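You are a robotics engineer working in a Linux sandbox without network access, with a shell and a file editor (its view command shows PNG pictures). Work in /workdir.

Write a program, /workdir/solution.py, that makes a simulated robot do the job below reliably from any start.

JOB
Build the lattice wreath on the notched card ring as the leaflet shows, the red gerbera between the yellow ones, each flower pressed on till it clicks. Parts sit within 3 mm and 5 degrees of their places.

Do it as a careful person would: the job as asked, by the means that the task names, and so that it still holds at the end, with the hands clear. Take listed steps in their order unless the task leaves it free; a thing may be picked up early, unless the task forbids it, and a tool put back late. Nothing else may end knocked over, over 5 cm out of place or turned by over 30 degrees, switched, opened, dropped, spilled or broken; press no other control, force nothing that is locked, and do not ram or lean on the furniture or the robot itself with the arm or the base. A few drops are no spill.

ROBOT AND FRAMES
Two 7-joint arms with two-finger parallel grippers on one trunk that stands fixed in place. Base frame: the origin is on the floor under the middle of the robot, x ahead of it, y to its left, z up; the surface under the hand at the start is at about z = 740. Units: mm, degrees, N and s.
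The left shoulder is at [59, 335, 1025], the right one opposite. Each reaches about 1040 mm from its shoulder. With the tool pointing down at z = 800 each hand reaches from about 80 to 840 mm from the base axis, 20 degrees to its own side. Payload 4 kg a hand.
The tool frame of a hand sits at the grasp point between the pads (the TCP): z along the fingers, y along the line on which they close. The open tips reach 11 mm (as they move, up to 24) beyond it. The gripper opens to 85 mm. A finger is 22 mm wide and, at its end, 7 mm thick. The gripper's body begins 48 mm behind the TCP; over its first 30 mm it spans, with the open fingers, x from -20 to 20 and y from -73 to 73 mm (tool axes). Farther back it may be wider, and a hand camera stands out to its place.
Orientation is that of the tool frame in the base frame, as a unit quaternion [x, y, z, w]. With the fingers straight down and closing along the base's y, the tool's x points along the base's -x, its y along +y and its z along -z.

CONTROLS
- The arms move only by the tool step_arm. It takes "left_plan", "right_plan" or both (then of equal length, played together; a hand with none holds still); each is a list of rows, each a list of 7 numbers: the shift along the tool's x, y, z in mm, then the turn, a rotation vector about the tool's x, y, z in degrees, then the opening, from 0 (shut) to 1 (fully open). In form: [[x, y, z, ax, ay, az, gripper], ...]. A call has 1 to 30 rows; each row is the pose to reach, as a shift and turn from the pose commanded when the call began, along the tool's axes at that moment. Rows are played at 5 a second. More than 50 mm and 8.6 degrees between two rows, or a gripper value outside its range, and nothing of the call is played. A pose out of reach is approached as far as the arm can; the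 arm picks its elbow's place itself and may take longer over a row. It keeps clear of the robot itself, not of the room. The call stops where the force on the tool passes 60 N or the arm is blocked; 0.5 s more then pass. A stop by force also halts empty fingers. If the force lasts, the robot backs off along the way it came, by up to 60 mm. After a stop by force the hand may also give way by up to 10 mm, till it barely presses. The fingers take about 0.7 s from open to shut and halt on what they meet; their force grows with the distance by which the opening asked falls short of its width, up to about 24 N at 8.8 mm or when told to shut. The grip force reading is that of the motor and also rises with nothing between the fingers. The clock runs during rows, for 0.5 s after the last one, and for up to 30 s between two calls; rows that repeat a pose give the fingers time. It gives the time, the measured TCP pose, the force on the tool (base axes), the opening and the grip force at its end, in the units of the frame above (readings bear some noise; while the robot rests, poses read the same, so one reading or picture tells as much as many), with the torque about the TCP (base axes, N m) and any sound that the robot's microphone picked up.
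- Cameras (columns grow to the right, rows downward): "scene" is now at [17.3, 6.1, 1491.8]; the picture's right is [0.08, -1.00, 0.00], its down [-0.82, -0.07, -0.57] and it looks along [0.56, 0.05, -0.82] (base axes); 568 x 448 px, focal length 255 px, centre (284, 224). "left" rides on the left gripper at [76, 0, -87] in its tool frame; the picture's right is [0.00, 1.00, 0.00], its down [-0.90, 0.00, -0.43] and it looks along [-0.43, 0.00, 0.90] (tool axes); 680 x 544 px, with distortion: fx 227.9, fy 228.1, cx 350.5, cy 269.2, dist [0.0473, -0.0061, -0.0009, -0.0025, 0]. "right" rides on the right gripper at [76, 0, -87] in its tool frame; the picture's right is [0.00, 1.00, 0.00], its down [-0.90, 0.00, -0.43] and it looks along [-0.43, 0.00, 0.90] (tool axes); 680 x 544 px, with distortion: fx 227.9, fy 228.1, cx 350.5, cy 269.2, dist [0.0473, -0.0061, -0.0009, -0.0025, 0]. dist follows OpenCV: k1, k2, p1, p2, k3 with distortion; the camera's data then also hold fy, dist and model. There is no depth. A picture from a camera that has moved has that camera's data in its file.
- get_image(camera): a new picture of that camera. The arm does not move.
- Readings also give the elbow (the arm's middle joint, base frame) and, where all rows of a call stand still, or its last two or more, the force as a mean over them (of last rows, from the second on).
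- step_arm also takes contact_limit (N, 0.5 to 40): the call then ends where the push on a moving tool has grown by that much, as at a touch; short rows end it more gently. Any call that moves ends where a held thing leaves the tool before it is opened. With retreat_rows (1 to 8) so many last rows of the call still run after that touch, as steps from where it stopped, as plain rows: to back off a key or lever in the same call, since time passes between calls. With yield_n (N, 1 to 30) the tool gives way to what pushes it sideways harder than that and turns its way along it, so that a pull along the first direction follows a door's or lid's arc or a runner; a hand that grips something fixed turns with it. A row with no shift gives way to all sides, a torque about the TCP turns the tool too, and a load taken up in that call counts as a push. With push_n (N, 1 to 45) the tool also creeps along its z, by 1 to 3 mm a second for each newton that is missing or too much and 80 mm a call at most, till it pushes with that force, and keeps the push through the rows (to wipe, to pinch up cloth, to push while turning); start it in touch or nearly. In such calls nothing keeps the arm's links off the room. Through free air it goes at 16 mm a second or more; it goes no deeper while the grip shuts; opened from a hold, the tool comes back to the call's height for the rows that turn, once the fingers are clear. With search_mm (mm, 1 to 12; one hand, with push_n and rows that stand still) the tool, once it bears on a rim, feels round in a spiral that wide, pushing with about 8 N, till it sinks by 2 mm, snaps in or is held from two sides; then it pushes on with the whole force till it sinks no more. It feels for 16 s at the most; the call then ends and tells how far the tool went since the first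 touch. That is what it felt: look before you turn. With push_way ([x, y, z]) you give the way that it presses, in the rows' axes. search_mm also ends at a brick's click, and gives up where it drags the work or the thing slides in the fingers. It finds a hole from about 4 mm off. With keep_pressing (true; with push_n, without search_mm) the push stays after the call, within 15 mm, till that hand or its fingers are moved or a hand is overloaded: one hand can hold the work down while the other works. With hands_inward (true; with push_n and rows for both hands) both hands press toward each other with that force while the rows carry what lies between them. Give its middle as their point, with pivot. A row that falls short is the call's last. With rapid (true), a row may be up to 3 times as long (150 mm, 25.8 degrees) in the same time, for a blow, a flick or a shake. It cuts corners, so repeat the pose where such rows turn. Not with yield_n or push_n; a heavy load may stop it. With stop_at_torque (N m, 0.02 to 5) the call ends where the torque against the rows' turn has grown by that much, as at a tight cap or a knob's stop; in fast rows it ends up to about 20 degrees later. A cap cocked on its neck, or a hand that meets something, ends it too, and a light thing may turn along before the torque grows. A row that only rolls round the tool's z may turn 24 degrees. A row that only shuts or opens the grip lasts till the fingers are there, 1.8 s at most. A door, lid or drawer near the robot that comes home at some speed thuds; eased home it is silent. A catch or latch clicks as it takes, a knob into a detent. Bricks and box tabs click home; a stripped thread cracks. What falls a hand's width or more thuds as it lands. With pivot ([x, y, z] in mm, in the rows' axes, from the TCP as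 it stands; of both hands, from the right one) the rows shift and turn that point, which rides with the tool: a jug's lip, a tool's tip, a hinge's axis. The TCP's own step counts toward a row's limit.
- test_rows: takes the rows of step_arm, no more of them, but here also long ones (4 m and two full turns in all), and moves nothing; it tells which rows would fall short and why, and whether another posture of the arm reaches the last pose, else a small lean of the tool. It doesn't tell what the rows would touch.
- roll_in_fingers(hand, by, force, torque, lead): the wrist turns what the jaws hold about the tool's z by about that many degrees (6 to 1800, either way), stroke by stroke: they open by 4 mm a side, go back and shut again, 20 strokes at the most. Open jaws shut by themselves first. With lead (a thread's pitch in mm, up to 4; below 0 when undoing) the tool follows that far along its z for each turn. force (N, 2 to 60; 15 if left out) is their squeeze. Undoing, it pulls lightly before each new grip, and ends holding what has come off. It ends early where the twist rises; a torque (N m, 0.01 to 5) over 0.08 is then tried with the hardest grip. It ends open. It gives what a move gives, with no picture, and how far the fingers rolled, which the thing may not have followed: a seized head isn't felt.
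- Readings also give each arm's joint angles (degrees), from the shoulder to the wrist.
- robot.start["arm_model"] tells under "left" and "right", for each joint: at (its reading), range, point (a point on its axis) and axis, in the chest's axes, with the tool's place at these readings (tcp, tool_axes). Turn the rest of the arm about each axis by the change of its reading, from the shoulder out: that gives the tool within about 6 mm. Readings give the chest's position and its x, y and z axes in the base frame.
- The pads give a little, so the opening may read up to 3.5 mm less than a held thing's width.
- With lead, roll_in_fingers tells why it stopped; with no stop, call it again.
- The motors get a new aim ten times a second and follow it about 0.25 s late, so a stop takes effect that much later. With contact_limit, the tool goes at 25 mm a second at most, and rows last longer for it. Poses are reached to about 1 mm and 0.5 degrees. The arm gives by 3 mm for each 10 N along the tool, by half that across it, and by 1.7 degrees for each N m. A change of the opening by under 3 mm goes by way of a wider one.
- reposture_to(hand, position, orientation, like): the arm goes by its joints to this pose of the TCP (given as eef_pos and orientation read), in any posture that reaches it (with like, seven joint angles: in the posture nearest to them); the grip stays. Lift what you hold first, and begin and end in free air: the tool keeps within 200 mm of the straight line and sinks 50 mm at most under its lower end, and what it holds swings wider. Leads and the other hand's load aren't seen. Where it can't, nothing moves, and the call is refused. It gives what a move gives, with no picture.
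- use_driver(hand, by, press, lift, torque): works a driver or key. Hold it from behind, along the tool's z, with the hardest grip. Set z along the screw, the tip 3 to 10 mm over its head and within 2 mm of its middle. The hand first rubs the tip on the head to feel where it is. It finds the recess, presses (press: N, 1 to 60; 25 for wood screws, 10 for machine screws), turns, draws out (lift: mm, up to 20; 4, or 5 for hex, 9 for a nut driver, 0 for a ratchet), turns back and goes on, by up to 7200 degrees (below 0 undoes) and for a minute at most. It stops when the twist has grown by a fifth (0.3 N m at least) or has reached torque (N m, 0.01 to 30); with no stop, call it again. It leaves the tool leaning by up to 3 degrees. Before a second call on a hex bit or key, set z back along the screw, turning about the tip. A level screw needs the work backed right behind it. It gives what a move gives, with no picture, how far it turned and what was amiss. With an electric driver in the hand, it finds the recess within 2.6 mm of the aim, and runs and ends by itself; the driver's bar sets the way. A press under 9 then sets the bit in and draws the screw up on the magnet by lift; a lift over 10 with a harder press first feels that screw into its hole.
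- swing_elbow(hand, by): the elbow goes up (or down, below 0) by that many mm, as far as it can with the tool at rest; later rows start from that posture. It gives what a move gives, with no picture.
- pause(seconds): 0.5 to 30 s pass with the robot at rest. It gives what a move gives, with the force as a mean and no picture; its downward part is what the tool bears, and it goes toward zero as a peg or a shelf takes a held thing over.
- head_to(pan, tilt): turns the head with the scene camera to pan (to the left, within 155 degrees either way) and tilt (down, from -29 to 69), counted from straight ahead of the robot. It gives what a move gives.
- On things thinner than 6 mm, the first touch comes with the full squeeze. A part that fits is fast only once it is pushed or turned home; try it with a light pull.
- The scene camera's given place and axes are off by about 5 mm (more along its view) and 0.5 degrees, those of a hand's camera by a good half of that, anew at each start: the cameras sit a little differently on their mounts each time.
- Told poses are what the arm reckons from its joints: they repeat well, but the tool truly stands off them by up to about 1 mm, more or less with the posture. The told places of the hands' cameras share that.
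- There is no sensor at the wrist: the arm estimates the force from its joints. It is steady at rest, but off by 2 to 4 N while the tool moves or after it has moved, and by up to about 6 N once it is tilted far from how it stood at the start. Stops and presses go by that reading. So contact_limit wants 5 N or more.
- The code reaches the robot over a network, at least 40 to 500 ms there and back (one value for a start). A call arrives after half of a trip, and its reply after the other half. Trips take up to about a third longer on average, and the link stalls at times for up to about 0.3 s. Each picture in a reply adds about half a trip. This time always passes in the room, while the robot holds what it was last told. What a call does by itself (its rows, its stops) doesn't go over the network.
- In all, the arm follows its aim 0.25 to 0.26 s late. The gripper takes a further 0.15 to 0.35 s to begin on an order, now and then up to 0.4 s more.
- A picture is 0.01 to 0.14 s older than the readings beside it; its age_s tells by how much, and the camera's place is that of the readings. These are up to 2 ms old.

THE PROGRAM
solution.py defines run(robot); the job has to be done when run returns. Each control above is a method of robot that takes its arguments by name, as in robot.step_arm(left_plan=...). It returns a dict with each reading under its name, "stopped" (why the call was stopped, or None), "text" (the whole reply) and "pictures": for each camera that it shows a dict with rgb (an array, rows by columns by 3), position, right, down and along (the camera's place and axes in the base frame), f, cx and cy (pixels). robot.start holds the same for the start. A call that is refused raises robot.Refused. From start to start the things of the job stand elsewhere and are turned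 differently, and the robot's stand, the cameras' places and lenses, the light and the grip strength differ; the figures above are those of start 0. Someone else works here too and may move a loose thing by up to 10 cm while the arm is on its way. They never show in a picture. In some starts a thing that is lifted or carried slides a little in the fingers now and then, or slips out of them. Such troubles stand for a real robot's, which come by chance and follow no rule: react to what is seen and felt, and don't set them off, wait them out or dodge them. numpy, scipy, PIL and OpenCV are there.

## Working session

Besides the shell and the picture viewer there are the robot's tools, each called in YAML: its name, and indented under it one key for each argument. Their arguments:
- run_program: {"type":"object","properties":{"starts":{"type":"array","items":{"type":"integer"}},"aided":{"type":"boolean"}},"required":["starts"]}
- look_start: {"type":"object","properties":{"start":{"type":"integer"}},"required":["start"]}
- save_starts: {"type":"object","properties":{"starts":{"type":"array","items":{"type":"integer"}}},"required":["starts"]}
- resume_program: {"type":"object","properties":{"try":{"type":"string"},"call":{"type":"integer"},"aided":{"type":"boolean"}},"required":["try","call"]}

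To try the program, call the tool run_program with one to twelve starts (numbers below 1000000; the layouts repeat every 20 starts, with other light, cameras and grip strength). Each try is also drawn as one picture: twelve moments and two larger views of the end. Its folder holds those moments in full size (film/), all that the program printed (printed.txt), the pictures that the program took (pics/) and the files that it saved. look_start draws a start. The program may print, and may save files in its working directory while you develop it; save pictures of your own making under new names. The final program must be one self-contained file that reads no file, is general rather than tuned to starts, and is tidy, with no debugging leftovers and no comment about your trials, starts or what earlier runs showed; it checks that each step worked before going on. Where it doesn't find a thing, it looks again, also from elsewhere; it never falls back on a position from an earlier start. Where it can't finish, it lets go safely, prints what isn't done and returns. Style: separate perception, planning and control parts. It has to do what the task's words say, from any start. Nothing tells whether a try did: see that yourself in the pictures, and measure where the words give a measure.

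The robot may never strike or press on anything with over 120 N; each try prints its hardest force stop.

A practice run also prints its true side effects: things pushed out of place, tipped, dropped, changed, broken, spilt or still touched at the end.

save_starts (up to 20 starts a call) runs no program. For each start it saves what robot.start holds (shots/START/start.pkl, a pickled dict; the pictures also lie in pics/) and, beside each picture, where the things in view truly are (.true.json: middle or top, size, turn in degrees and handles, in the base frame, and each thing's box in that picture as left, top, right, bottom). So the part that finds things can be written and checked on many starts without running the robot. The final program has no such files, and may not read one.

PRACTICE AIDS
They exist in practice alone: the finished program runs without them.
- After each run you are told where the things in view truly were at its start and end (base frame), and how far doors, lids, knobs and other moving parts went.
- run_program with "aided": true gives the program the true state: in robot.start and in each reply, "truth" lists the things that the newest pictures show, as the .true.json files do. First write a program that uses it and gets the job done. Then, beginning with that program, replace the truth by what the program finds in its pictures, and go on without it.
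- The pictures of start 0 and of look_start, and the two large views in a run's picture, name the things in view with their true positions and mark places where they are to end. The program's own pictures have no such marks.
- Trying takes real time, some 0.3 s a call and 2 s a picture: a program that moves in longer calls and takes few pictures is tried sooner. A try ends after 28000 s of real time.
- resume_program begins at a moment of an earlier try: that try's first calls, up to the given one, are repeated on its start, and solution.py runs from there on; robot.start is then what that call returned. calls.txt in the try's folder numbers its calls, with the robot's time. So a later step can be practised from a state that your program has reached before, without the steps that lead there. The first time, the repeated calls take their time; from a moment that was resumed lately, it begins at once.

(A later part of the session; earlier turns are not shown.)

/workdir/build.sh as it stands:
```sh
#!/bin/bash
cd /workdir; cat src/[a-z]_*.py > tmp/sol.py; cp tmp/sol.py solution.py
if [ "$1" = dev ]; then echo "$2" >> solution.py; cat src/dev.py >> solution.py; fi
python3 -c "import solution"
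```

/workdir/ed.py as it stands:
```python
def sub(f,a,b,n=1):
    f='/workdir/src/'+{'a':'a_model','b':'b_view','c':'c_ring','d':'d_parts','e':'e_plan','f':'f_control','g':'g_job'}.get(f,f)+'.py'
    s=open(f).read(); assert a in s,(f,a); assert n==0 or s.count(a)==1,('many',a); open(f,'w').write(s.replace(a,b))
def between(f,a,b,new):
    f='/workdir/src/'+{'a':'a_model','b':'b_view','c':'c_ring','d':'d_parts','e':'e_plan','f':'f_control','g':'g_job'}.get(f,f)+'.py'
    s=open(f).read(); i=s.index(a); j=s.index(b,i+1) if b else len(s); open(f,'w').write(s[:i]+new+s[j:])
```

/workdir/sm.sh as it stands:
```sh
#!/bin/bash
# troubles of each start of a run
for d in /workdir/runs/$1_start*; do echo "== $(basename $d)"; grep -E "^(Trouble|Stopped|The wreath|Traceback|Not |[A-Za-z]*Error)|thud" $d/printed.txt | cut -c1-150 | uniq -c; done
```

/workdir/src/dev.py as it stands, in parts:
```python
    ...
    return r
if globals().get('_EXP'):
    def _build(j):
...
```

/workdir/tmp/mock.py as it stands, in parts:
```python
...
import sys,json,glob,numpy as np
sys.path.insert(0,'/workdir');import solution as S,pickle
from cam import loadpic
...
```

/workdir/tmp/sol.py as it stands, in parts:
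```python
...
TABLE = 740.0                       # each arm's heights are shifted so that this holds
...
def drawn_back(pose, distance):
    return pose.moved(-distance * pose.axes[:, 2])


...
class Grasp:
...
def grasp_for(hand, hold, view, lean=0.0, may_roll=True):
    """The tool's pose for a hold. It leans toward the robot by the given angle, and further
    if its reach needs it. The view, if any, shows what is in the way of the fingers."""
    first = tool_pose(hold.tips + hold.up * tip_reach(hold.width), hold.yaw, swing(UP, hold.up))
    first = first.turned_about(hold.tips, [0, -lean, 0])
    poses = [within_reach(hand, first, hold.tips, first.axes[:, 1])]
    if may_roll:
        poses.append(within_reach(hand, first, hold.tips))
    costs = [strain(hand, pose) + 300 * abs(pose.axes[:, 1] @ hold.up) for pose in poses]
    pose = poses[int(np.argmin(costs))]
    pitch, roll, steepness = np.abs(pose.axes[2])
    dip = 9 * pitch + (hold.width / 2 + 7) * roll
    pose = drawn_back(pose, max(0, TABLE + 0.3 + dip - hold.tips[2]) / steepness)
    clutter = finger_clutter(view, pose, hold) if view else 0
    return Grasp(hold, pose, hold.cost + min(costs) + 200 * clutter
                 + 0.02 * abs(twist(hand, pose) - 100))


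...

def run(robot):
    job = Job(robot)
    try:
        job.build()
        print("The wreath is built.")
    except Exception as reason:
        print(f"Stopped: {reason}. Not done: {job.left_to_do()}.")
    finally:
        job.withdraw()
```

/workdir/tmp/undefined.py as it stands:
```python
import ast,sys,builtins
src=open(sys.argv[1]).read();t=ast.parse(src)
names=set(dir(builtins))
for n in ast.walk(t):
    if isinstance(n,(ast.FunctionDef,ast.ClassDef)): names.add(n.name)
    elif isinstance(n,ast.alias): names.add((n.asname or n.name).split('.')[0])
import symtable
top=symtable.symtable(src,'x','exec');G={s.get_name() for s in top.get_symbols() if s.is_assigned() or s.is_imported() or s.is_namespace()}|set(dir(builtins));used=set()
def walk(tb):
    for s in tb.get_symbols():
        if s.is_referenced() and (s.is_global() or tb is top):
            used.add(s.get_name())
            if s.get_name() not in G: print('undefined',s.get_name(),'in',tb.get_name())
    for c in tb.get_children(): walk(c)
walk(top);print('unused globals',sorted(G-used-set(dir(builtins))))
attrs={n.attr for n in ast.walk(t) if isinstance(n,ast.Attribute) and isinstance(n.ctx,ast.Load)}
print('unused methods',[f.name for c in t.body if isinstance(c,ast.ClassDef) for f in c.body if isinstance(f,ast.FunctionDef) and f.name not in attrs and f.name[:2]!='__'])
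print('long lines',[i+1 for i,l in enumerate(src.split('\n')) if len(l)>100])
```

```bash
cd /workdir; python3 - <<'E'
import sys; sys.path.insert(0,'/workdir')
from ed import *
between('dev',"if globals().get('_EXP'):","def run(robot):",'')
sub('e','''    pose = drawn_back(pose, max(0, TABLE + 0.3 + dip - hold.tips[2]) / steepness)
''','''    rise = max(0, TABLE + 0.3 + dip - hold.tips[2]) / steepness
    pose = drawn_back(pose, rise)
''')
sub('e','''    return Grasp(hold, pose, hold.cost + min(costs) + 200 * clutter
                 + 0.02''','''    return Grasp(hold, pose, hold.cost + min(costs) + 200 * clutter
                 + 40 * max(0, rise - hold.spare - 4) + 0.02''')
E
./build.sh; python3 tmp/undefined.py tmp/sol.py; rm -rf src_020; cp -r src src_020; cd tmp; OMP_NUM_THREADS=1 python3 mock.py 014_start21 70
```

```text
unused globals ['Slot', 'run']
unused methods []
long lines []
limit
```

run_program:
  starts: [60,61,62,63,64,65,66,67,68,69,70,71]

```text
start 60: the program ran to its end; ended at 756 s after 449 calls; force stops 0; side effects: none; picture: runs/020_start60/film.png
truly, at the start (base frame, mm): notched card ring middle [397.0, 50.0, 766.0], turned -90.0 degrees; long lattice stick middle [365.0, -127.0, 757.0], turned 1.0 degrees; long lattice stick middle [366.0, -154.0, 757.0], turned 1.0 degrees; long lattice stick middle [366.0, -181.0, 757.0], turned 1.0 degrees; short lattice stick middle [369.0, -289.0, 757.0], turned 1.0 degrees; short lattice stick middle [635.0, -183.0, 743.0], turned 111.0 degrees; long lattice stick middle [367.0, -208.0, 757.0], turned 1.0 degrees; long lattice stick middle [368.0, -235.0, 757.0], turned 1.0 degrees; long lattice stick middle [368.0, -262.0, 757.0], turned 1.0 degrees; short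 lattice stick middle [370.0, -343.0, 757.0], turned 1.0 degrees; short lattice stick middle [441.0, -473.0, 743.0], turned 166.0 degrees; bronze plait middle [405.0, 377.0, 747.0], turned -89.0 degrees; fern sprig middle [601.0, 145.0, 744.0], turned 90.0 degrees; fern sprig middle [669.0, -1.0, 744.0], turned -87.0 degrees; fern sprig middle [597.0, -142.0, 749.0], turned -169.0 degrees; fern sprig middle [637.0, -280.0, 744.0], turned 153.0 degrees
truly, at the end (base frame, mm): notched card ring middle [403.0, 52.0, 766.0], turned -88.0 degrees; long lattice stick middle [403.0, 52.0, 748.0], turned 92.0 degrees; long lattice stick middle [441.0, 53.0, 748.0], turned 92.0 degrees; long lattice stick middle [365.0, 51.0, 748.0], turned 92.0 degrees; short lattice stick middle [327.0, 50.0, 748.0], turned 92.0 degrees; short lattice stick middle [479.0, 54.0, 748.0], turned 92.0 degrees; long lattice stick middle [403.0, 52.0, 755.0], turned -178.0 degrees; long lattice stick middle [404.0, 14.0, 755.0], turned -178.0 degrees; long lattice stick middle [402.0, 90.0, 755.0], turned -178.0 degrees; short lattice stick middle [400.0, 128.0, 755.0], turned 2.0 degrees; short lattice stick middle [405.0, -24.0, 755.0], turned -178.0 degrees; bronze plait middle [403.0, 53.0, 767.0], turned -88.0 degrees; fern sprig middle [528.0, 83.0, 778.0], turned 94.0 degrees; fern sprig middle [379.0, -75.0, 778.0], turned 179.0 degrees; fern sprig middle [386.0, 180.0, 778.0], turned 18.0 degrees; fern sprig middle [274.0, 61.0, 778.0], turned -104.0 degrees
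Trouble with a short stick: the fingers closed to 0 mm, not 7
The wreath is built.

start 61: the program ran to its end; ended at 763 s after 395 calls; force stops 0; side effects: none; picture: runs/020_start61/film.png
truly, at the start (base frame, mm): notched card ring middle [447.0, -18.0, 766.0], turned -90.0 degrees; long lattice stick middle [429.0, -227.0, 757.0], turned -5.0 degrees; long lattice stick middle [426.0, -254.0, 757.0], turned -5.0 degrees; long lattice stick middle [424.0, -281.0, 757.0], turned -5.0 degrees; short lattice stick middle [414.0, -388.0, 757.0], turned -5.0 degrees; short lattice stick middle [411.0, -415.0, 757.0], turned -5.0 degrees; long lattice stick middle [421.0, -308.0, 757.0], turned -5.0 degrees; long lattice stick middle [419.0, -335.0, 757.0], turned -5.0 degrees; long lattice stick middle [416.0, -362.0, 757.0], turned -5.0 degrees; short lattice stick middle [702.0, -292.0, 743.0], turned -155.0 degrees; short lattice stick middle [624.0, -502.0, 743.0], turned 178.0 degrees; bronze plait middle [428.0, 344.0, 747.0], turned -88.0 degrees; fern sprig middle [651.0, 113.0, 744.0], turned -106.0 degrees; fern sprig middle [651.0, -38.0, 744.0], turned -71.0 degrees; fern sprig middle [720.0, -314.0, 744.0], turned 26.0 degrees; fern sprig middle [630.0, -435.0, 744.0], turned -14.0 degrees
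truly, at the end (base frame, mm): notched card ring middle [440.0, -18.0, 766.0], turned -87.0 degrees; long lattice stick middle [440.0, -18.0, 748.0], turned 93.0 degrees; long lattice stick middle [478.0, -15.0, 748.0], turned 93.0 degrees; long lattice stick middle [403.0, -19.0, 748.0], turned 93.0 degrees; short lattice stick middle [364.0, -22.0, 748.0], turned 93.0 degrees; short lattice stick middle [445.0, -94.0, 755.0], turned 3.0 degrees; long lattice stick middle [439.0, -18.0, 755.0], turned 3.0 degrees; long lattice stick middle [442.0, -56.0, 755.0], turned 3.0 degrees; long lattice stick middle [437.0, 20.0, 755.0], turned 3.0 degrees; short lattice stick middle [516.0, -13.0, 748.0], turned -87.0 degrees; short lattice stick middle [436.0, 58.0, 755.0], turned -177.0 degrees; bronze plait middle [440.0, -18.0, 767.0], turned -86.0 degrees; fern sprig middle [310.0, -12.0, 778.0], turned -103.0 degrees; fern sprig middle [420.0, -146.0, 778.0], turned -178.0 degrees; fern sprig middle [564.0, 17.0, 778.0], turned 96.0 degrees; fern sprig middle [419.0, 111.0, 778.0], turned 20.0 degrees
The wreath is built.

start 62: the program ran to its end; ended at 670 s after 410 calls; force stops 0; side effects: none; picture: runs/020_start62/film.png
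truly, at the start (base frame, mm): notched card ring middle [497.0, 100.0, 766.0], turned -90.0 degrees; long lattice stick middle [479.0, -86.0, 757.0], turned 0.0 degrees; long lattice stick middle [479.0, -113.0, 757.0], turned 0.0 degrees; long lattice stick middle [478.0, -140.0, 757.0], turned 0.0 degrees; short lattice stick middle [478.0, -248.0, 757.0], turned 0.0 degrees; short lattice stick middle [478.0, -275.0, 757.0], turned 0.0 degrees; long lattice stick middle [478.0, -167.0, 757.0], turned 0.0 degrees; long lattice stick middle [478.0, -194.0, 757.0], turned 0.0 degrees; long lattice stick middle [478.0, -221.0, 757.0], turned 0.0 degrees; short lattice stick middle [442.0, -412.0, 743.0], turned -7.0 degrees; short lattice stick middle [815.0, -236.0, 747.0], turned -163.0 degrees; bronze plait middle [484.0, 438.0, 747.0], turned -89.0 degrees; fern sprig middle [689.0, 219.0, 744.0], turned 100.0 degrees; fern sprig middle [718.0, 26.0, 744.0], turned 110.0 degrees; fern sprig middle [701.0, -113.0, 744.0], turned -160.0 degrees; fern sprig middle [753.0, -256.0, 744.0], turned 175.0 degrees
truly, at the end (base frame, mm): notched card ring middle [501.0, 98.0, 766.0], turned -88.0 degrees; long lattice stick middle [500.0, 136.0, 755.0], turned -178.0 degrees; long lattice stick middle [501.0, 97.0, 748.0], turned -88.0 degrees; long lattice stick middle [539.0, 98.0, 748.0], turned -88.0 degrees; short lattice stick middle [577.0, 100.0, 748.0], turned -88.0 degrees; short lattice stick middle [425.0, 95.0, 748.0], turned 92.0 degrees; long lattice stick middle [462.0, 97.0, 748.0], turned 92.0 degrees; long lattice stick middle [501.0, 97.0, 755.0], turned 2.0 degrees; long lattice stick middle [502.0, 60.0, 755.0], turned 2.0 degrees; short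 lattice stick middle [503.0, 22.0, 755.0], turned 2.0 degrees; short lattice stick middle [499.0, 174.0, 755.0], turned -178.0 degrees; bronze plait middle [502.0, 97.0, 767.0], turned -88.0 degrees; fern sprig middle [626.0, 128.0, 778.0], turned 94.0 degrees; fern sprig middle [484.0, 225.0, 778.0], turned 17.0 degrees; fern sprig middle [371.0, 107.0, 778.0], turned -105.0 degrees; fern sprig middle [478.0, -30.0, 778.0], turned -179.0 degrees
The wreath is built.

start 63: the program ran to its end; ended at 774 s after 411 calls; force stops 0; side effects: none; picture: runs/020_start63/film.png
truly, at the start (base frame, mm): notched card ring middle [486.0, -2.0, 766.0], turned -89.0 degrees; long lattice stick middle [466.0, -184.0, 757.0], turned 1.0 degrees; long lattice stick middle [467.0, -211.0, 757.0], turned 1.0 degrees; long lattice stick middle [467.0, -238.0, 757.0], turned 1.0 degrees; short lattice stick middle [470.0, -346.0, 757.0], turned 1.0 degrees; short lattice stick middle [529.0, -511.0, 743.0], turned 9.0 degrees; long lattice stick middle [468.0, -265.0, 757.0], turned 1.0 degrees; long lattice stick middle [469.0, -292.0, 757.0], turned 1.0 degrees; long lattice stick middle [469.0, -319.0, 757.0], turned 1.0 degrees; short lattice stick middle [706.0, -378.0, 743.0], turned -90.0 degrees; short lattice stick middle [472.0, -427.0, 757.0], turned 1.0 degrees; bronze plait middle [487.0, 345.0, 747.0], turned -87.0 degrees; fern sprig middle [704.0, 138.0, 744.0], turned -86.0 degrees; fern sprig middle [700.0, -19.0, 744.0], turned -94.0 degrees; fern sprig middle [708.0, -159.0, 744.0], turned -120.0 degrees; fern sprig middle [741.0, -339.0, 748.0], turned 32.0 degrees
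truly, at the end (base frame, mm): notched card ring middle [481.0, 2.0, 766.0], turned -90.0 degrees; long lattice stick middle [481.0, 3.0, 748.0], turned 90.0 degrees; long lattice stick middle [520.0, 2.0, 748.0], turned 90.0 degrees; long lattice stick middle [444.0, 2.0, 748.0], turned 90.0 degrees; short lattice stick middle [557.0, 3.0, 748.0], turned 90.0 degrees; short lattice stick middle [481.0, -74.0, 755.0], turned 0.0 degrees; long lattice stick middle [481.0, 2.0, 755.0], turned 0.0 degrees; long lattice stick middle [481.0, -35.0, 755.0], turned 0.0 degrees; long lattice stick middle [481.0, 40.0, 755.0], turned 0.0 degrees; short lattice stick middle [481.0, 78.0, 755.0], turned -180.0 degrees; short lattice stick middle [405.0, 3.0, 748.0], turned 90.0 degrees; bronze plait middle [482.0, 3.0, 767.0], turned -90.0 degrees; fern sprig middle [352.0, 16.0, 778.0], turned -106.0 degrees; fern sprig middle [454.0, -125.0, 778.0], turned 179.0 degrees; fern sprig middle [467.0, 132.0, 778.0], turned 17.0 degrees; fern sprig middle [608.0, 30.0, 778.0], turned 92.0 degrees
The wreath is built.

start 64: the program ran to its end; ended at 666 s after 404 calls; force stops 0; side effects: none; picture: runs/020_start64/film.png
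truly, at the start (base frame, mm): notched card ring middle [379.0, -57.0, 766.0], turned -88.0 degrees; long lattice stick middle [379.0, -241.0, 757.0], turned 1.0 degrees; long lattice stick middle [380.0, -268.0, 757.0], turned 1.0 degrees; long lattice stick middle [380.0, -295.0, 757.0], turned 1.0 degrees; short lattice stick middle [381.0, -403.0, 757.0], turned 1.0 degrees; short lattice stick middle [385.0, -580.0, 743.0], turned -19.0 degrees; long lattice stick middle [380.0, -322.0, 757.0], turned 1.0 degrees; long lattice stick middle [380.0, -349.0, 757.0], turned 1.0 degrees; long lattice stick middle [381.0, -376.0, 757.0], turned 1.0 degrees; short lattice stick middle [381.0, -457.0, 757.0], turned 1.0 degrees; short lattice stick middle [602.0, -401.0, 746.0], turned 82.0 degrees; bronze plait middle [395.0, 298.0, 747.0], turned -89.0 degrees; fern sprig middle [579.0, -11.0, 744.0], turned -99.0 degrees; fern sprig middle [649.0, -21.0, 744.0], turned 85.0 degrees; fern sprig middle [601.0, -174.0, 744.0], turned 40.0 degrees; fern sprig middle [577.0, -495.0, 744.0], turned 102.0 degrees
truly, at the end (base frame, mm): notched card ring middle [378.0, -57.0, 766.0], turned -88.0 degrees; long lattice stick middle [378.0, -57.0, 748.0], turned 92.0 degrees; long lattice stick middle [416.0, -56.0, 748.0], turned 92.0 degrees; long lattice stick middle [340.0, -59.0, 748.0], turned 92.0 degrees; short lattice stick middle [301.0, -60.0, 748.0], turned 92.0 degrees; short lattice stick middle [374.0, 20.0, 755.0], turned 2.0 degrees; long lattice stick middle [378.0, -56.0, 755.0], turned 2.0 degrees; long lattice stick middle [379.0, -95.0, 755.0], turned 3.0 degrees; long lattice stick middle [376.0, -18.0, 755.0], turned 2.0 degrees; short lattice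 stick middle [382.0, -132.0, 755.0], turned 2.0 degrees; short lattice stick middle [454.0, -53.0, 748.0], turned 92.0 degrees; bronze plait middle [378.0, -57.0, 767.0], turned -87.0 degrees; fern sprig middle [355.0, -185.0, 778.0], turned -180.0 degrees; fern sprig middle [248.0, -49.0, 778.0], turned -103.0 degrees; fern sprig middle [504.0, -23.0, 778.0], turned 94.0 degrees; fern sprig middle [359.0, 72.0, 778.0], turned 18.0 degrees
The wreath is built.

start 65: the program ran to its end; ended at 676 s after 407 calls; force stops 0; side effects: none; picture: runs/020_start65/film.png
truly, at the start (base frame, mm): notched card ring middle [434.0, 19.0, 766.0], turned -92.0 degrees; long lattice stick middle [441.0, -176.0, 757.0], turned -8.0 degrees; long lattice stick middle [437.0, -202.0, 757.0], turned -8.0 degrees; long lattice stick middle [433.0, -229.0, 757.0], turned -8.0 degrees; short lattice stick middle [419.0, -336.0, 757.0], turned -8.0 degrees; short lattice stick middle [415.0, -363.0, 757.0], turned -8.0 degrees; long lattice stick middle [430.0, -256.0, 757.0], turned -8.0 degrees; long lattice stick middle [426.0, -283.0, 757.0], turned -8.0 degrees; long lattice stick middle [423.0, -309.0, 757.0], turned -8.0 degrees; short lattice stick middle [649.0, -355.0, 747.0], turned 99.0 degrees; short lattice stick middle [384.0, -485.0, 746.0], turned 38.0 degrees; bronze plait middle [460.0, 378.0, 747.0], turned -91.0 degrees; fern sprig middle [653.0, 189.0, 744.0], turned -95.0 degrees; fern sprig middle [630.0, 8.0, 744.0], turned -84.0 degrees; fern sprig middle [735.0, -264.0, 744.0], turned -77.0 degrees; fern sprig middle [636.0, -343.0, 744.0], turned 177.0 degrees
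truly, at the end (base frame, mm): notched card ring middle [436.0, 25.0, 766.0], turned -92.0 degrees; long lattice stick middle [436.0, 25.0, 748.0], turned 88.0 degrees; long lattice stick middle [474.0, 25.0, 748.0], turned 88.0 degrees; long lattice stick middle [398.0, 26.0, 748.0], turned 88.0 degrees; short lattice stick middle [512.0, 24.0, 748.0], turned 89.0 degrees; short lattice stick middle [360.0, 27.0, 748.0], turned 88.0 degrees; long lattice stick middle [436.0, 25.0, 755.0], turned -2.0 degrees; long lattice stick middle [435.0, -13.0, 755.0], turned -2.0 degrees; long lattice stick middle [437.0, 63.0, 755.0], turned -1.0 degrees; short lattice stick middle [434.0, -51.0, 755.0], turned 178.0 degrees; short lattice stick middle [439.0, 101.0, 755.0], turned 179.0 degrees; bronze plait middle [437.0, 26.0, 767.0], turned -92.0 degrees; fern sprig middle [564.0, 49.0, 778.0], turned 90.0 degrees; fern sprig middle [406.0, -102.0, 778.0], turned 179.0 degrees; fern sprig middle [427.0, 155.0, 778.0], turned 15.0 degrees; fern sprig middle [309.0, 42.0, 778.0], turned -106.0 degrees
The wreath is built.

start 66: the program ran to its end; ended at 788 s after 414 calls; force stops 0; side effects: none; picture: runs/020_start66/film.png
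truly, at the start (base frame, mm): notched card ring middle [397.0, 0.0, 766.0], turned -90.0 degrees; long lattice stick middle [388.0, -193.0, 757.0], turned 0.0 degrees; long lattice stick middle [388.0, -220.0, 757.0], turned 0.0 degrees; long lattice stick middle [388.0, -247.0, 757.0], turned 0.0 degrees; short lattice stick middle [405.0, -538.0, 743.0], turned 11.0 degrees; short lattice stick middle [388.0, -382.0, 757.0], turned 0.0 degrees; long lattice stick middle [388.0, -274.0, 757.0], turned 0.0 degrees; long lattice stick middle [388.0, -301.0, 757.0], turned 0.0 degrees; long lattice stick middle [388.0, -328.0, 757.0], turned 0.0 degrees; short lattice stick middle [388.0, -409.0, 757.0], turned 0.0 degrees; short lattice stick middle [619.0, -387.0, 743.0], turned 83.0 degrees; bronze plait middle [401.0, 337.0, 747.0], turned -90.0 degrees; fern sprig middle [611.0, 197.0, 744.0], turned 98.0 degrees; fern sprig middle [697.0, -319.0, 744.0], turned 45.0 degrees; fern sprig middle [572.0, -209.0, 744.0], turned -40.0 degrees; fern sprig middle [599.0, -338.0, 744.0], turned -101.0 degrees
truly, at the end (base frame, mm): notched card ring middle [407.0, -7.0, 766.0], turned -89.0 degrees; long lattice stick middle [407.0, -8.0, 748.0], turned 91.0 degrees; long lattice stick middle [445.0, -7.0, 748.0], turned 91.0 degrees; long lattice stick middle [369.0, -8.0, 748.0], turned 91.0 degrees; short lattice stick middle [406.0, 69.0, 755.0], turned 1.0 degrees; short lattice stick middle [483.0, -6.0, 748.0], turned 91.0 degrees; long lattice stick middle [407.0, -7.0, 755.0], turned -179.0 degrees; long lattice stick middle [408.0, -45.0, 755.0], turned 1.0 degrees; long lattice stick middle [407.0, 31.0, 755.0], turned 1.0 degrees; short lattice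 stick middle [331.0, -8.0, 748.0], turned 91.0 degrees; short lattice stick middle [408.0, -83.0, 755.0], turned -179.0 degrees; bronze plait middle [407.0, -7.0, 767.0], turned -89.0 degrees; fern sprig middle [534.0, 22.0, 778.0], turned 92.0 degrees; fern sprig middle [277.0, 5.0, 778.0], turned -105.0 degrees; fern sprig middle [391.0, 122.0, 778.0], turned 17.0 degrees; fern sprig middle [382.0, -136.0, 778.0], turned -179.0 degrees
The wreath is built.

start 67: the program ran to its end; ended at 713 s after 429 calls; force stops 0; side effects: none; picture: runs/020_start67/film.png
truly, at the start (base frame, mm): notched card ring middle [397.0, -50.0, 766.0], turned -90.0 degrees; long lattice stick middle [370.0, -226.0, 757.0], turned 2.0 degrees; long lattice stick middle [371.0, -253.0, 757.0], turned 2.0 degrees; long lattice stick middle [371.0, -280.0, 757.0], turned 2.0 degrees; short lattice stick middle [375.0, -388.0, 757.0], turned 2.0 degrees; short lattice stick middle [376.0, -415.0, 757.0], turned 2.0 degrees; long lattice stick middle [372.0, -307.0, 757.0], turned 2.0 degrees; long lattice stick middle [373.0, -334.0, 757.0], turned 2.0 degrees; long lattice stick middle [374.0, -361.0, 757.0], turned 2.0 degrees; short lattice stick middle [687.0, -452.0, 743.0], turned -101.0 degrees; short lattice stick middle [462.0, -603.0, 743.0], turned 176.0 degrees; bronze plait middle [389.0, 308.0, 747.0], turned -90.0 degrees; fern sprig middle [622.0, 18.0, 744.0], turned 13.0 degrees; fern sprig middle [561.0, -345.0, 744.0], turned -87.0 degrees; fern sprig middle [652.0, -312.0, 744.0], turned -103.0 degrees; fern sprig middle [614.0, -487.0, 744.0], turned -16.0 degrees
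truly, at the end (base frame, mm): notched card ring middle [408.0, -51.0, 766.0], turned -89.0 degrees; long lattice stick middle [408.0, -51.0, 748.0], turned 91.0 degrees; long lattice stick middle [446.0, -50.0, 748.0], turned 91.0 degrees; long lattice stick middle [370.0, -52.0, 748.0], turned 91.0 degrees; short lattice stick middle [484.0, -50.0, 748.0], turned 91.0 degrees; short lattice stick middle [332.0, -53.0, 748.0], turned 91.0 degrees; long lattice stick middle [408.0, -51.0, 755.0], turned 1.0 degrees; long lattice stick middle [409.0, -89.0, 755.0], turned 1.0 degrees; long lattice stick middle [407.0, -13.0, 755.0], turned 1.0 degrees; short lattice stick middle [410.0, -127.0, 755.0], turned -179.0 degrees; short lattice stick middle [407.0, 25.0, 755.0], turned -179.0 degrees; bronze plait middle [409.0, -51.0, 767.0], turned -89.0 degrees; fern sprig middle [535.0, -21.0, 778.0], turned 91.0 degrees; fern sprig middle [392.0, 77.0, 778.0], turned 17.0 degrees; fern sprig middle [278.0, -41.0, 778.0], turned -105.0 degrees; fern sprig middle [383.0, -179.0, 778.0], turned 180.0 degrees
The wreath is built.

start 68: the program ran to its end; ended at 945 s after 616 calls; force stops 0; side effects: none; picture: runs/020_start68/film.png
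truly, at the start (base frame, mm): notched card ring middle [427.0, 84.0, 766.0], turned -89.0 degrees; long lattice stick middle [427.0, -114.0, 757.0], turned 1.0 degrees; long lattice stick middle [427.0, -141.0, 757.0], turned 1.0 degrees; long lattice stick middle [428.0, -168.0, 757.0], turned 1.0 degrees; short lattice stick middle [657.0, -226.0, 746.0], turned -95.0 degrees; short lattice stick middle [431.0, -303.0, 757.0], turned 1.0 degrees; long lattice stick middle [429.0, -195.0, 757.0], turned 1.0 degrees; long lattice stick middle [429.0, -222.0, 757.0], turned 1.0 degrees; long lattice stick middle [430.0, -249.0, 757.0], turned 1.0 degrees; short lattice stick middle [432.0, -330.0, 757.0], turned 1.0 degrees; short lattice stick middle [449.0, -454.0, 746.0], turned 62.0 degrees; bronze plait middle [437.0, 448.0, 747.0], turned -94.0 degrees; fern sprig middle [679.0, 85.0, 744.0], turned -86.0 degrees; fern sprig middle [674.0, -223.0, 751.0], turned -25.0 degrees; fern sprig middle [673.0, -121.0, 745.0], turned 13.0 degrees; fern sprig middle [434.0, -455.0, 752.0], turned -160.0 degrees
truly, at the end (base frame, mm): notched card ring middle [429.0, 82.0, 766.0], turned -89.0 degrees; long lattice stick middle [429.0, 81.0, 748.0], turned 91.0 degrees; long lattice stick middle [467.0, 82.0, 748.0], turned 91.0 degrees; long lattice stick middle [391.0, 80.0, 748.0], turned 91.0 degrees; short lattice stick middle [505.0, 82.0, 748.0], turned -89.0 degrees; short lattice stick middle [354.0, 80.0, 748.0], turned 91.0 degrees; long lattice stick middle [430.0, 82.0, 755.0], turned 1.0 degrees; long lattice stick middle [430.0, 43.0, 755.0], turned 1.0 degrees; long lattice stick middle [428.0, 119.0, 755.0], turned 1.0 degrees; short lattice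 stick middle [431.0, 5.0, 755.0], turned 1.0 degrees; short lattice stick middle [428.0, 158.0, 755.0], turned -179.0 degrees; bronze plait middle [429.0, 80.0, 767.0], turned -89.0 degrees; fern sprig middle [299.0, 92.0, 778.0], turned -105.0 degrees; fern sprig middle [554.0, 111.0, 778.0], turned 94.0 degrees; fern sprig middle [413.0, 209.0, 778.0], turned 16.0 degrees; fern sprig middle [405.0, -47.0, 778.0], turned -179.0 degrees
Trouble with a fern: out of reach
Trouble with a red flower: out of reach
Trouble with a red flower: out of reach
Trouble with a red flower: out of reach
Trouble with a red flower: out of reach
Trouble with a red flower: out of reach
Trouble with a red flower: out of reach
Trouble with a red flower: none is to be seen
Trouble with a red flower: out of reach
Trouble with a red flower: out of reach
Trouble with a red flower: out of reach
Trouble with a red flower: out of reach
Trouble with a red flower: out of reach
Stopped: a red flower failed 12 times. Not done: flowers (4).

start 69: the program ran to its end; ended at 764 s after 416 calls; force stops 0; side effects: none; picture: runs/020_start69/film.png
truly, at the start (base frame, mm): notched card ring middle [383.0, 35.0, 766.0], turned -86.0 degrees; long lattice stick middle [370.0, -174.0, 757.0], turned -1.0 degrees; long lattice stick middle [369.0, -201.0, 757.0], turned -1.0 degrees; long lattice stick middle [369.0, -228.0, 757.0], turned -1.0 degrees; short lattice stick middle [629.0, -238.0, 743.0], turned 167.0 degrees; short lattice stick middle [506.0, -521.0, 743.0], turned 19.0 degrees; long lattice stick middle [368.0, -255.0, 757.0], turned -1.0 degrees; long lattice stick middle [367.0, -282.0, 757.0], turned -1.0 degrees; long lattice stick middle [367.0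, -309.0, 757.0], turned -1.0 degrees; short lattice stick middle [365.0, -390.0, 757.0], turned -1.0 degrees; short lattice stick middle [364.0, -417.0, 757.0], turned -1.0 degrees; bronze plait middle [400.0, 381.0, 747.0], turned -89.0 degrees; fern sprig middle [654.0, 89.0, 744.0], turned -107.0 degrees; fern sprig middle [640.0, -40.0, 744.0], turned 46.0 degrees; fern sprig middle [626.0, -155.0, 744.0], turned -3.0 degrees; fern sprig middle [609.0, -385.0, 744.0], turned 98.0 degrees
truly, at the end (base frame, mm): notched card ring middle [390.0, 25.0, 766.0], turned -83.0 degrees; long lattice stick middle [390.0, 25.0, 748.0], turned 97.0 degrees; long lattice stick middle [428.0, 29.0, 748.0], turned 97.0 degrees; long lattice stick middle [352.0, 20.0, 748.0], turned 97.0 degrees; short lattice stick middle [465.0, 34.0, 748.0], turned -83.0 degrees; short lattice stick middle [381.0, 100.0, 755.0], turned 7.0 degrees; long lattice stick middle [390.0, 25.0, 755.0], turned -173.0 degrees; long lattice stick middle [394.0, -13.0, 755.0], turned -173.0 degrees; long lattice stick middle [385.0, 63.0, 755.0], turned -173.0 degrees; short lattice stick middle [314.0, 15.0, 748.0], turned 97.0 degrees; short lattice stick middle [399.0, -50.0, 755.0], turned 7.0 degrees; bronze plait middle [391.0, 24.0, 767.0], turned -83.0 degrees; fern sprig middle [260.0, 22.0, 778.0], turned -100.0 degrees; fern sprig middle [379.0, -105.0, 778.0], turned -175.0 degrees; fern sprig middle [361.0, 152.0, 778.0], turned 23.0 degrees; fern sprig middle [512.0, 68.0, 778.0], turned 100.0 degrees
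The wreath is built.

start 70: the program ran to its end; ended at 568 s after 386 calls; force stops 0; side effects: none; picture: runs/020_start70/film.png
truly, at the start (base frame, mm): notched card ring middle [442.0, 7.0, 766.0], turned -91.0 degrees; long lattice stick middle [420.0, -177.0, 757.0], turned 2.0 degrees; long lattice stick middle [421.0, -204.0, 757.0], turned 2.0 degrees; long lattice stick middle [422.0, -231.0, 757.0], turned 2.0 degrees; short lattice stick middle [425.0, -338.0, 757.0], turned 2.0 degrees; short lattice stick middle [426.0, -365.0, 757.0], turned 2.0 degrees; long lattice stick middle [423.0, -258.0, 757.0], turned 2.0 degrees; long lattice stick middle [423.0, -284.0, 757.0], turned 2.0 degrees; long lattice stick middle [424.0, -311.0, 757.0], turned 2.0 degrees; short lattice stick middle [427.0, -392.0, 757.0], turned 2.0 degrees; short lattice stick middle [695.0, -334.0, 746.0], turned -109.0 degrees; bronze plait middle [443.0, 389.0, 747.0], turned -86.0 degrees; fern sprig middle [678.0, 150.0, 744.0], turned -112.0 degrees; fern sprig middle [642.0, 16.0, 744.0], turned -104.0 degrees; fern sprig middle [697.0, -193.0, 744.0], turned 170.0 degrees; fern sprig middle [659.0, -419.0, 744.0], turned -173.0 degrees
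truly, at the end (base frame, mm): notched card ring middle [437.0, 10.0, 766.0], turned -91.0 degrees; long lattice stick middle [437.0, 10.0, 748.0], turned 89.0 degrees; long lattice stick middle [475.0, 10.0, 748.0], turned 89.0 degrees; long lattice stick middle [399.0, 10.0, 748.0], turned 89.0 degrees; short lattice stick middle [513.0, 9.0, 748.0], turned 89.0 degrees; short lattice stick middle [361.0, 11.0, 748.0], turned 89.0 degrees; long lattice stick middle [437.0, 10.0, 755.0], turned -1.0 degrees; long lattice stick middle [437.0, -28.0, 755.0], turned -1.0 degrees; long lattice stick middle [438.0, 48.0, 755.0], turned -1.0 degrees; short lattice stick middle [436.0, -66.0, 755.0], turned -1.0 degrees; short lattice stick middle [437.0, 86.0, 755.0], turned -1.0 degrees; bronze plait middle [437.0, 11.0, 767.0], turned -91.0 degrees; fern sprig middle [425.0, 140.0, 778.0], turned 16.0 degrees; fern sprig middle [408.0, -116.0, 778.0], turned 178.0 degrees; fern sprig middle [564.0, 36.0, 778.0], turned 91.0 degrees; fern sprig middle [308.0, 25.0, 778.0], turned -107.0 degrees
The wreath is built.

start 71: the program ran to its end; ended at 839 s after 450 calls; force stops 0; side effects: none; picture: runs/020_start71/film.png
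truly, at the start (base frame, mm): notched card ring middle [397.0, 0.0, 766.0], turned -90.0 degrees; long lattice stick middle [394.0, -185.0, 757.0], turned 6.0 degrees; long lattice stick middle [397.0, -212.0, 757.0], turned 6.0 degrees; long lattice stick middle [399.0, -239.0, 757.0], turned 6.0 degrees; short lattice stick middle [411.0, -346.0, 757.0], turned 6.0 degrees; short lattice stick middle [608.0, -167.0, 748.0], turned -102.0 degrees; long lattice stick middle [402.0, -266.0, 757.0], turned 6.0 degrees; long lattice stick middle [405.0, -293.0, 757.0], turned 6.0 degrees; long lattice stick middle [408.0, -319.0, 757.0], turned 6.0 degrees; short lattice stick middle [382.0, -531.0, 743.0], turned 7.0 degrees; short lattice stick middle [419.0, -427.0, 757.0], turned 6.0 degrees; bronze plait middle [394.0, 334.0, 747.0], turned -91.0 degrees; fern sprig middle [609.0, 107.0, 744.0], turned -91.0 degrees; fern sprig middle [629.0, -101.0, 744.0], turned -86.0 degrees; fern sprig middle [677.0, -322.0, 744.0], turned 24.0 degrees; fern sprig middle [645.0, -416.0, 744.0], turned -14.0 degrees
truly, at the end (base frame, mm): notched card ring middle [400.0, 1.0, 766.0], turned -88.0 degrees; long lattice stick middle [400.0, 2.0, 748.0], turned 92.0 degrees; long lattice stick middle [437.0, 3.0, 748.0], turned 92.0 degrees; long lattice stick middle [362.0, 0.0, 748.0], turned 92.0 degrees; short lattice stick middle [475.0, 4.0, 748.0], turned 92.0 degrees; short lattice stick middle [324.0, -2.0, 748.0], turned -88.0 degrees; long lattice stick middle [400.0, 1.0, 755.0], turned 2.0 degrees; long lattice stick middle [402.0, -37.0, 755.0], turned 2.0 degrees; long lattice stick middle [398.0, 39.0, 755.0], turned 2.0 degrees; short lattice stick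 middle [403.0, -74.0, 755.0], turned 2.0 degrees; short lattice stick middle [397.0, 77.0, 755.0], turned 2.0 degrees; bronze plait middle [400.0, 1.0, 767.0], turned -87.0 degrees; fern sprig middle [270.0, 9.0, 778.0], turned -104.0 degrees; fern sprig middle [381.0, 130.0, 778.0], turned 19.0 degrees; fern sprig middle [525.0, 34.0, 778.0], turned 95.0 degrees; fern sprig middle [377.0, -127.0, 778.0], turned -179.0 degrees
Trouble with a short stick: it isn't where it was seen
Trouble with a short stick: it isn't where it was seen
The wreath is built.
```

```bash
cd /workdir; ./sm.sh 020 | head -70; ls runs/020_start60
```

```text
== 020_start60
      1 Trouble with a short stick: the fingers closed to 0 mm, not 7
      1 The wreath is built.
== 020_start61
      1 The wreath is built.
== 020_start62
      1 The wreath is built.
== 020_start63
      1 The wreath is built.
== 020_start64
      1 The wreath is built.
== 020_start65
      1 The wreath is built.
== 020_start66
      1 The wreath is built.
== 020_start67
      1 The wreath is built.
== 020_start68
      1 Trouble with a fern: out of reach
      6 Trouble with a red flower: out of reach
      1 Trouble with a red flower: none is to be seen
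      5 Trouble with a red flower: out of reach
      1 Stopped: a red flower failed 12 times. Not done: flowers (4).
== 020_start69
      1 The wreath is built.
== 020_start70
      1 The wreath is built.
== 020_start71
      2 Trouble with a short stick: it isn't where it was seen
      1 The wreath is built.
calls.txt
film
film.png
pics
printed.txt
solution.py
```

```bash
cd /workdir; ls; ls runs/020_start68 | head -20; cat runs/020_start68/printed.txt | head -40; wc -l runs/020_start68/calls.txt; tail -70 runs/020_start68/calls.txt | cut -c1-220
```

```text
build.sh
ed.py
f.sh
pics
pr.sh
runs
shots
sl.py
sm.sh
solution.py
src
src_010
src_011
src_013
src_014
src_015
src_020
start0
tmp
tr.sh
x.sh
calls.txt
film
film.png
pics
printed.txt
solution.py
Trouble with a fern: out of reach
Trouble with a red flower: out of reach
Trouble with a red flower: out of reach
Trouble with a red flower: out of reach
Trouble with a red flower: out of reach
Trouble with a red flower: out of reach
Trouble with a red flower: out of reach
Trouble with a red flower: none is to be seen
Trouble with a red flower: out of reach
Trouble with a red flower: out of reach
Trouble with a red flower: out of reach
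Trouble with a red flower: out of reach
Trouble with a red flower: out of reach
Stopped: a red flower failed 12 times. Not done: flowers (4).
616 runs/020_start68/calls.txt
547 831.3 s step_arm
548 833.1 s step_arm
549 833.1 s get_image
550 834.6 s step_arm
551 838.5 s step_arm
552 839.6 s swing_elbow
553 840.3 s step_arm
554 843.9 s step_arm
555 845.9 s step_arm
556 847.2 s step_arm
557 848.4 s step_arm
558 850.4 s step_arm
559 853.1 s swing_elbow
560 853.2 s get_image
561 856.4 s step_arm
562 856.5 s get_image
563 857.7 s step_arm
564 857.8 s get_image
565 859.8 s step_arm
566 862.0 s step_arm
567 863.8 s step_arm
568 863.8 s get_image
569 865.2 s step_arm
570 869.1 s step_arm
571 870.1 s swing_elbow
572 870.9 s step_arm
573 874.4 s step_arm
574 876.4 s step_arm
575 877.6 s step_arm
576 878.7 s step_arm
577 880.8 s step_arm
578 884.3 s swing_elbow
579 884.3 s get_image
580 888.0 s step_arm
581 888.0 s get_image
582 889.4 s step_arm
583 889.5 s get_image
584 891.6 s step_arm
585 893.7 s step_arm
586 895.6 s step_arm
587 895.7 s get_image
588 897.1 s step_arm
589 900.9 s step_arm
590 901.9 s swing_elbow
591 902.6 s step_arm
592 906.2 s step_arm
593 908.2 s step_arm
594 909.3 s step_arm
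595 910.5 s step_arm
596 912.5 s step_arm
597 915.3 s swing_elbow
598 915.3 s get_image
599 918.6 s step_arm
600 918.7 s get_image
601 919.9 s step_arm
602 920.0 s get_image
603 922.0 s step_arm
604 924.1 s step_arm
605 926.0 s step_arm
606 926.0 s get_image
607 927.5 s step_arm
608 931.2 s step_arm
609 932.0 s swing_elbow
610 932.8 s step_arm
611 936.4 s step_arm
612 938.4 s step_arm
613 939.7 s step_arm
614 940.9 s step_arm
615 943.0 s step_arm
616 945.2 s swing_elbow
```

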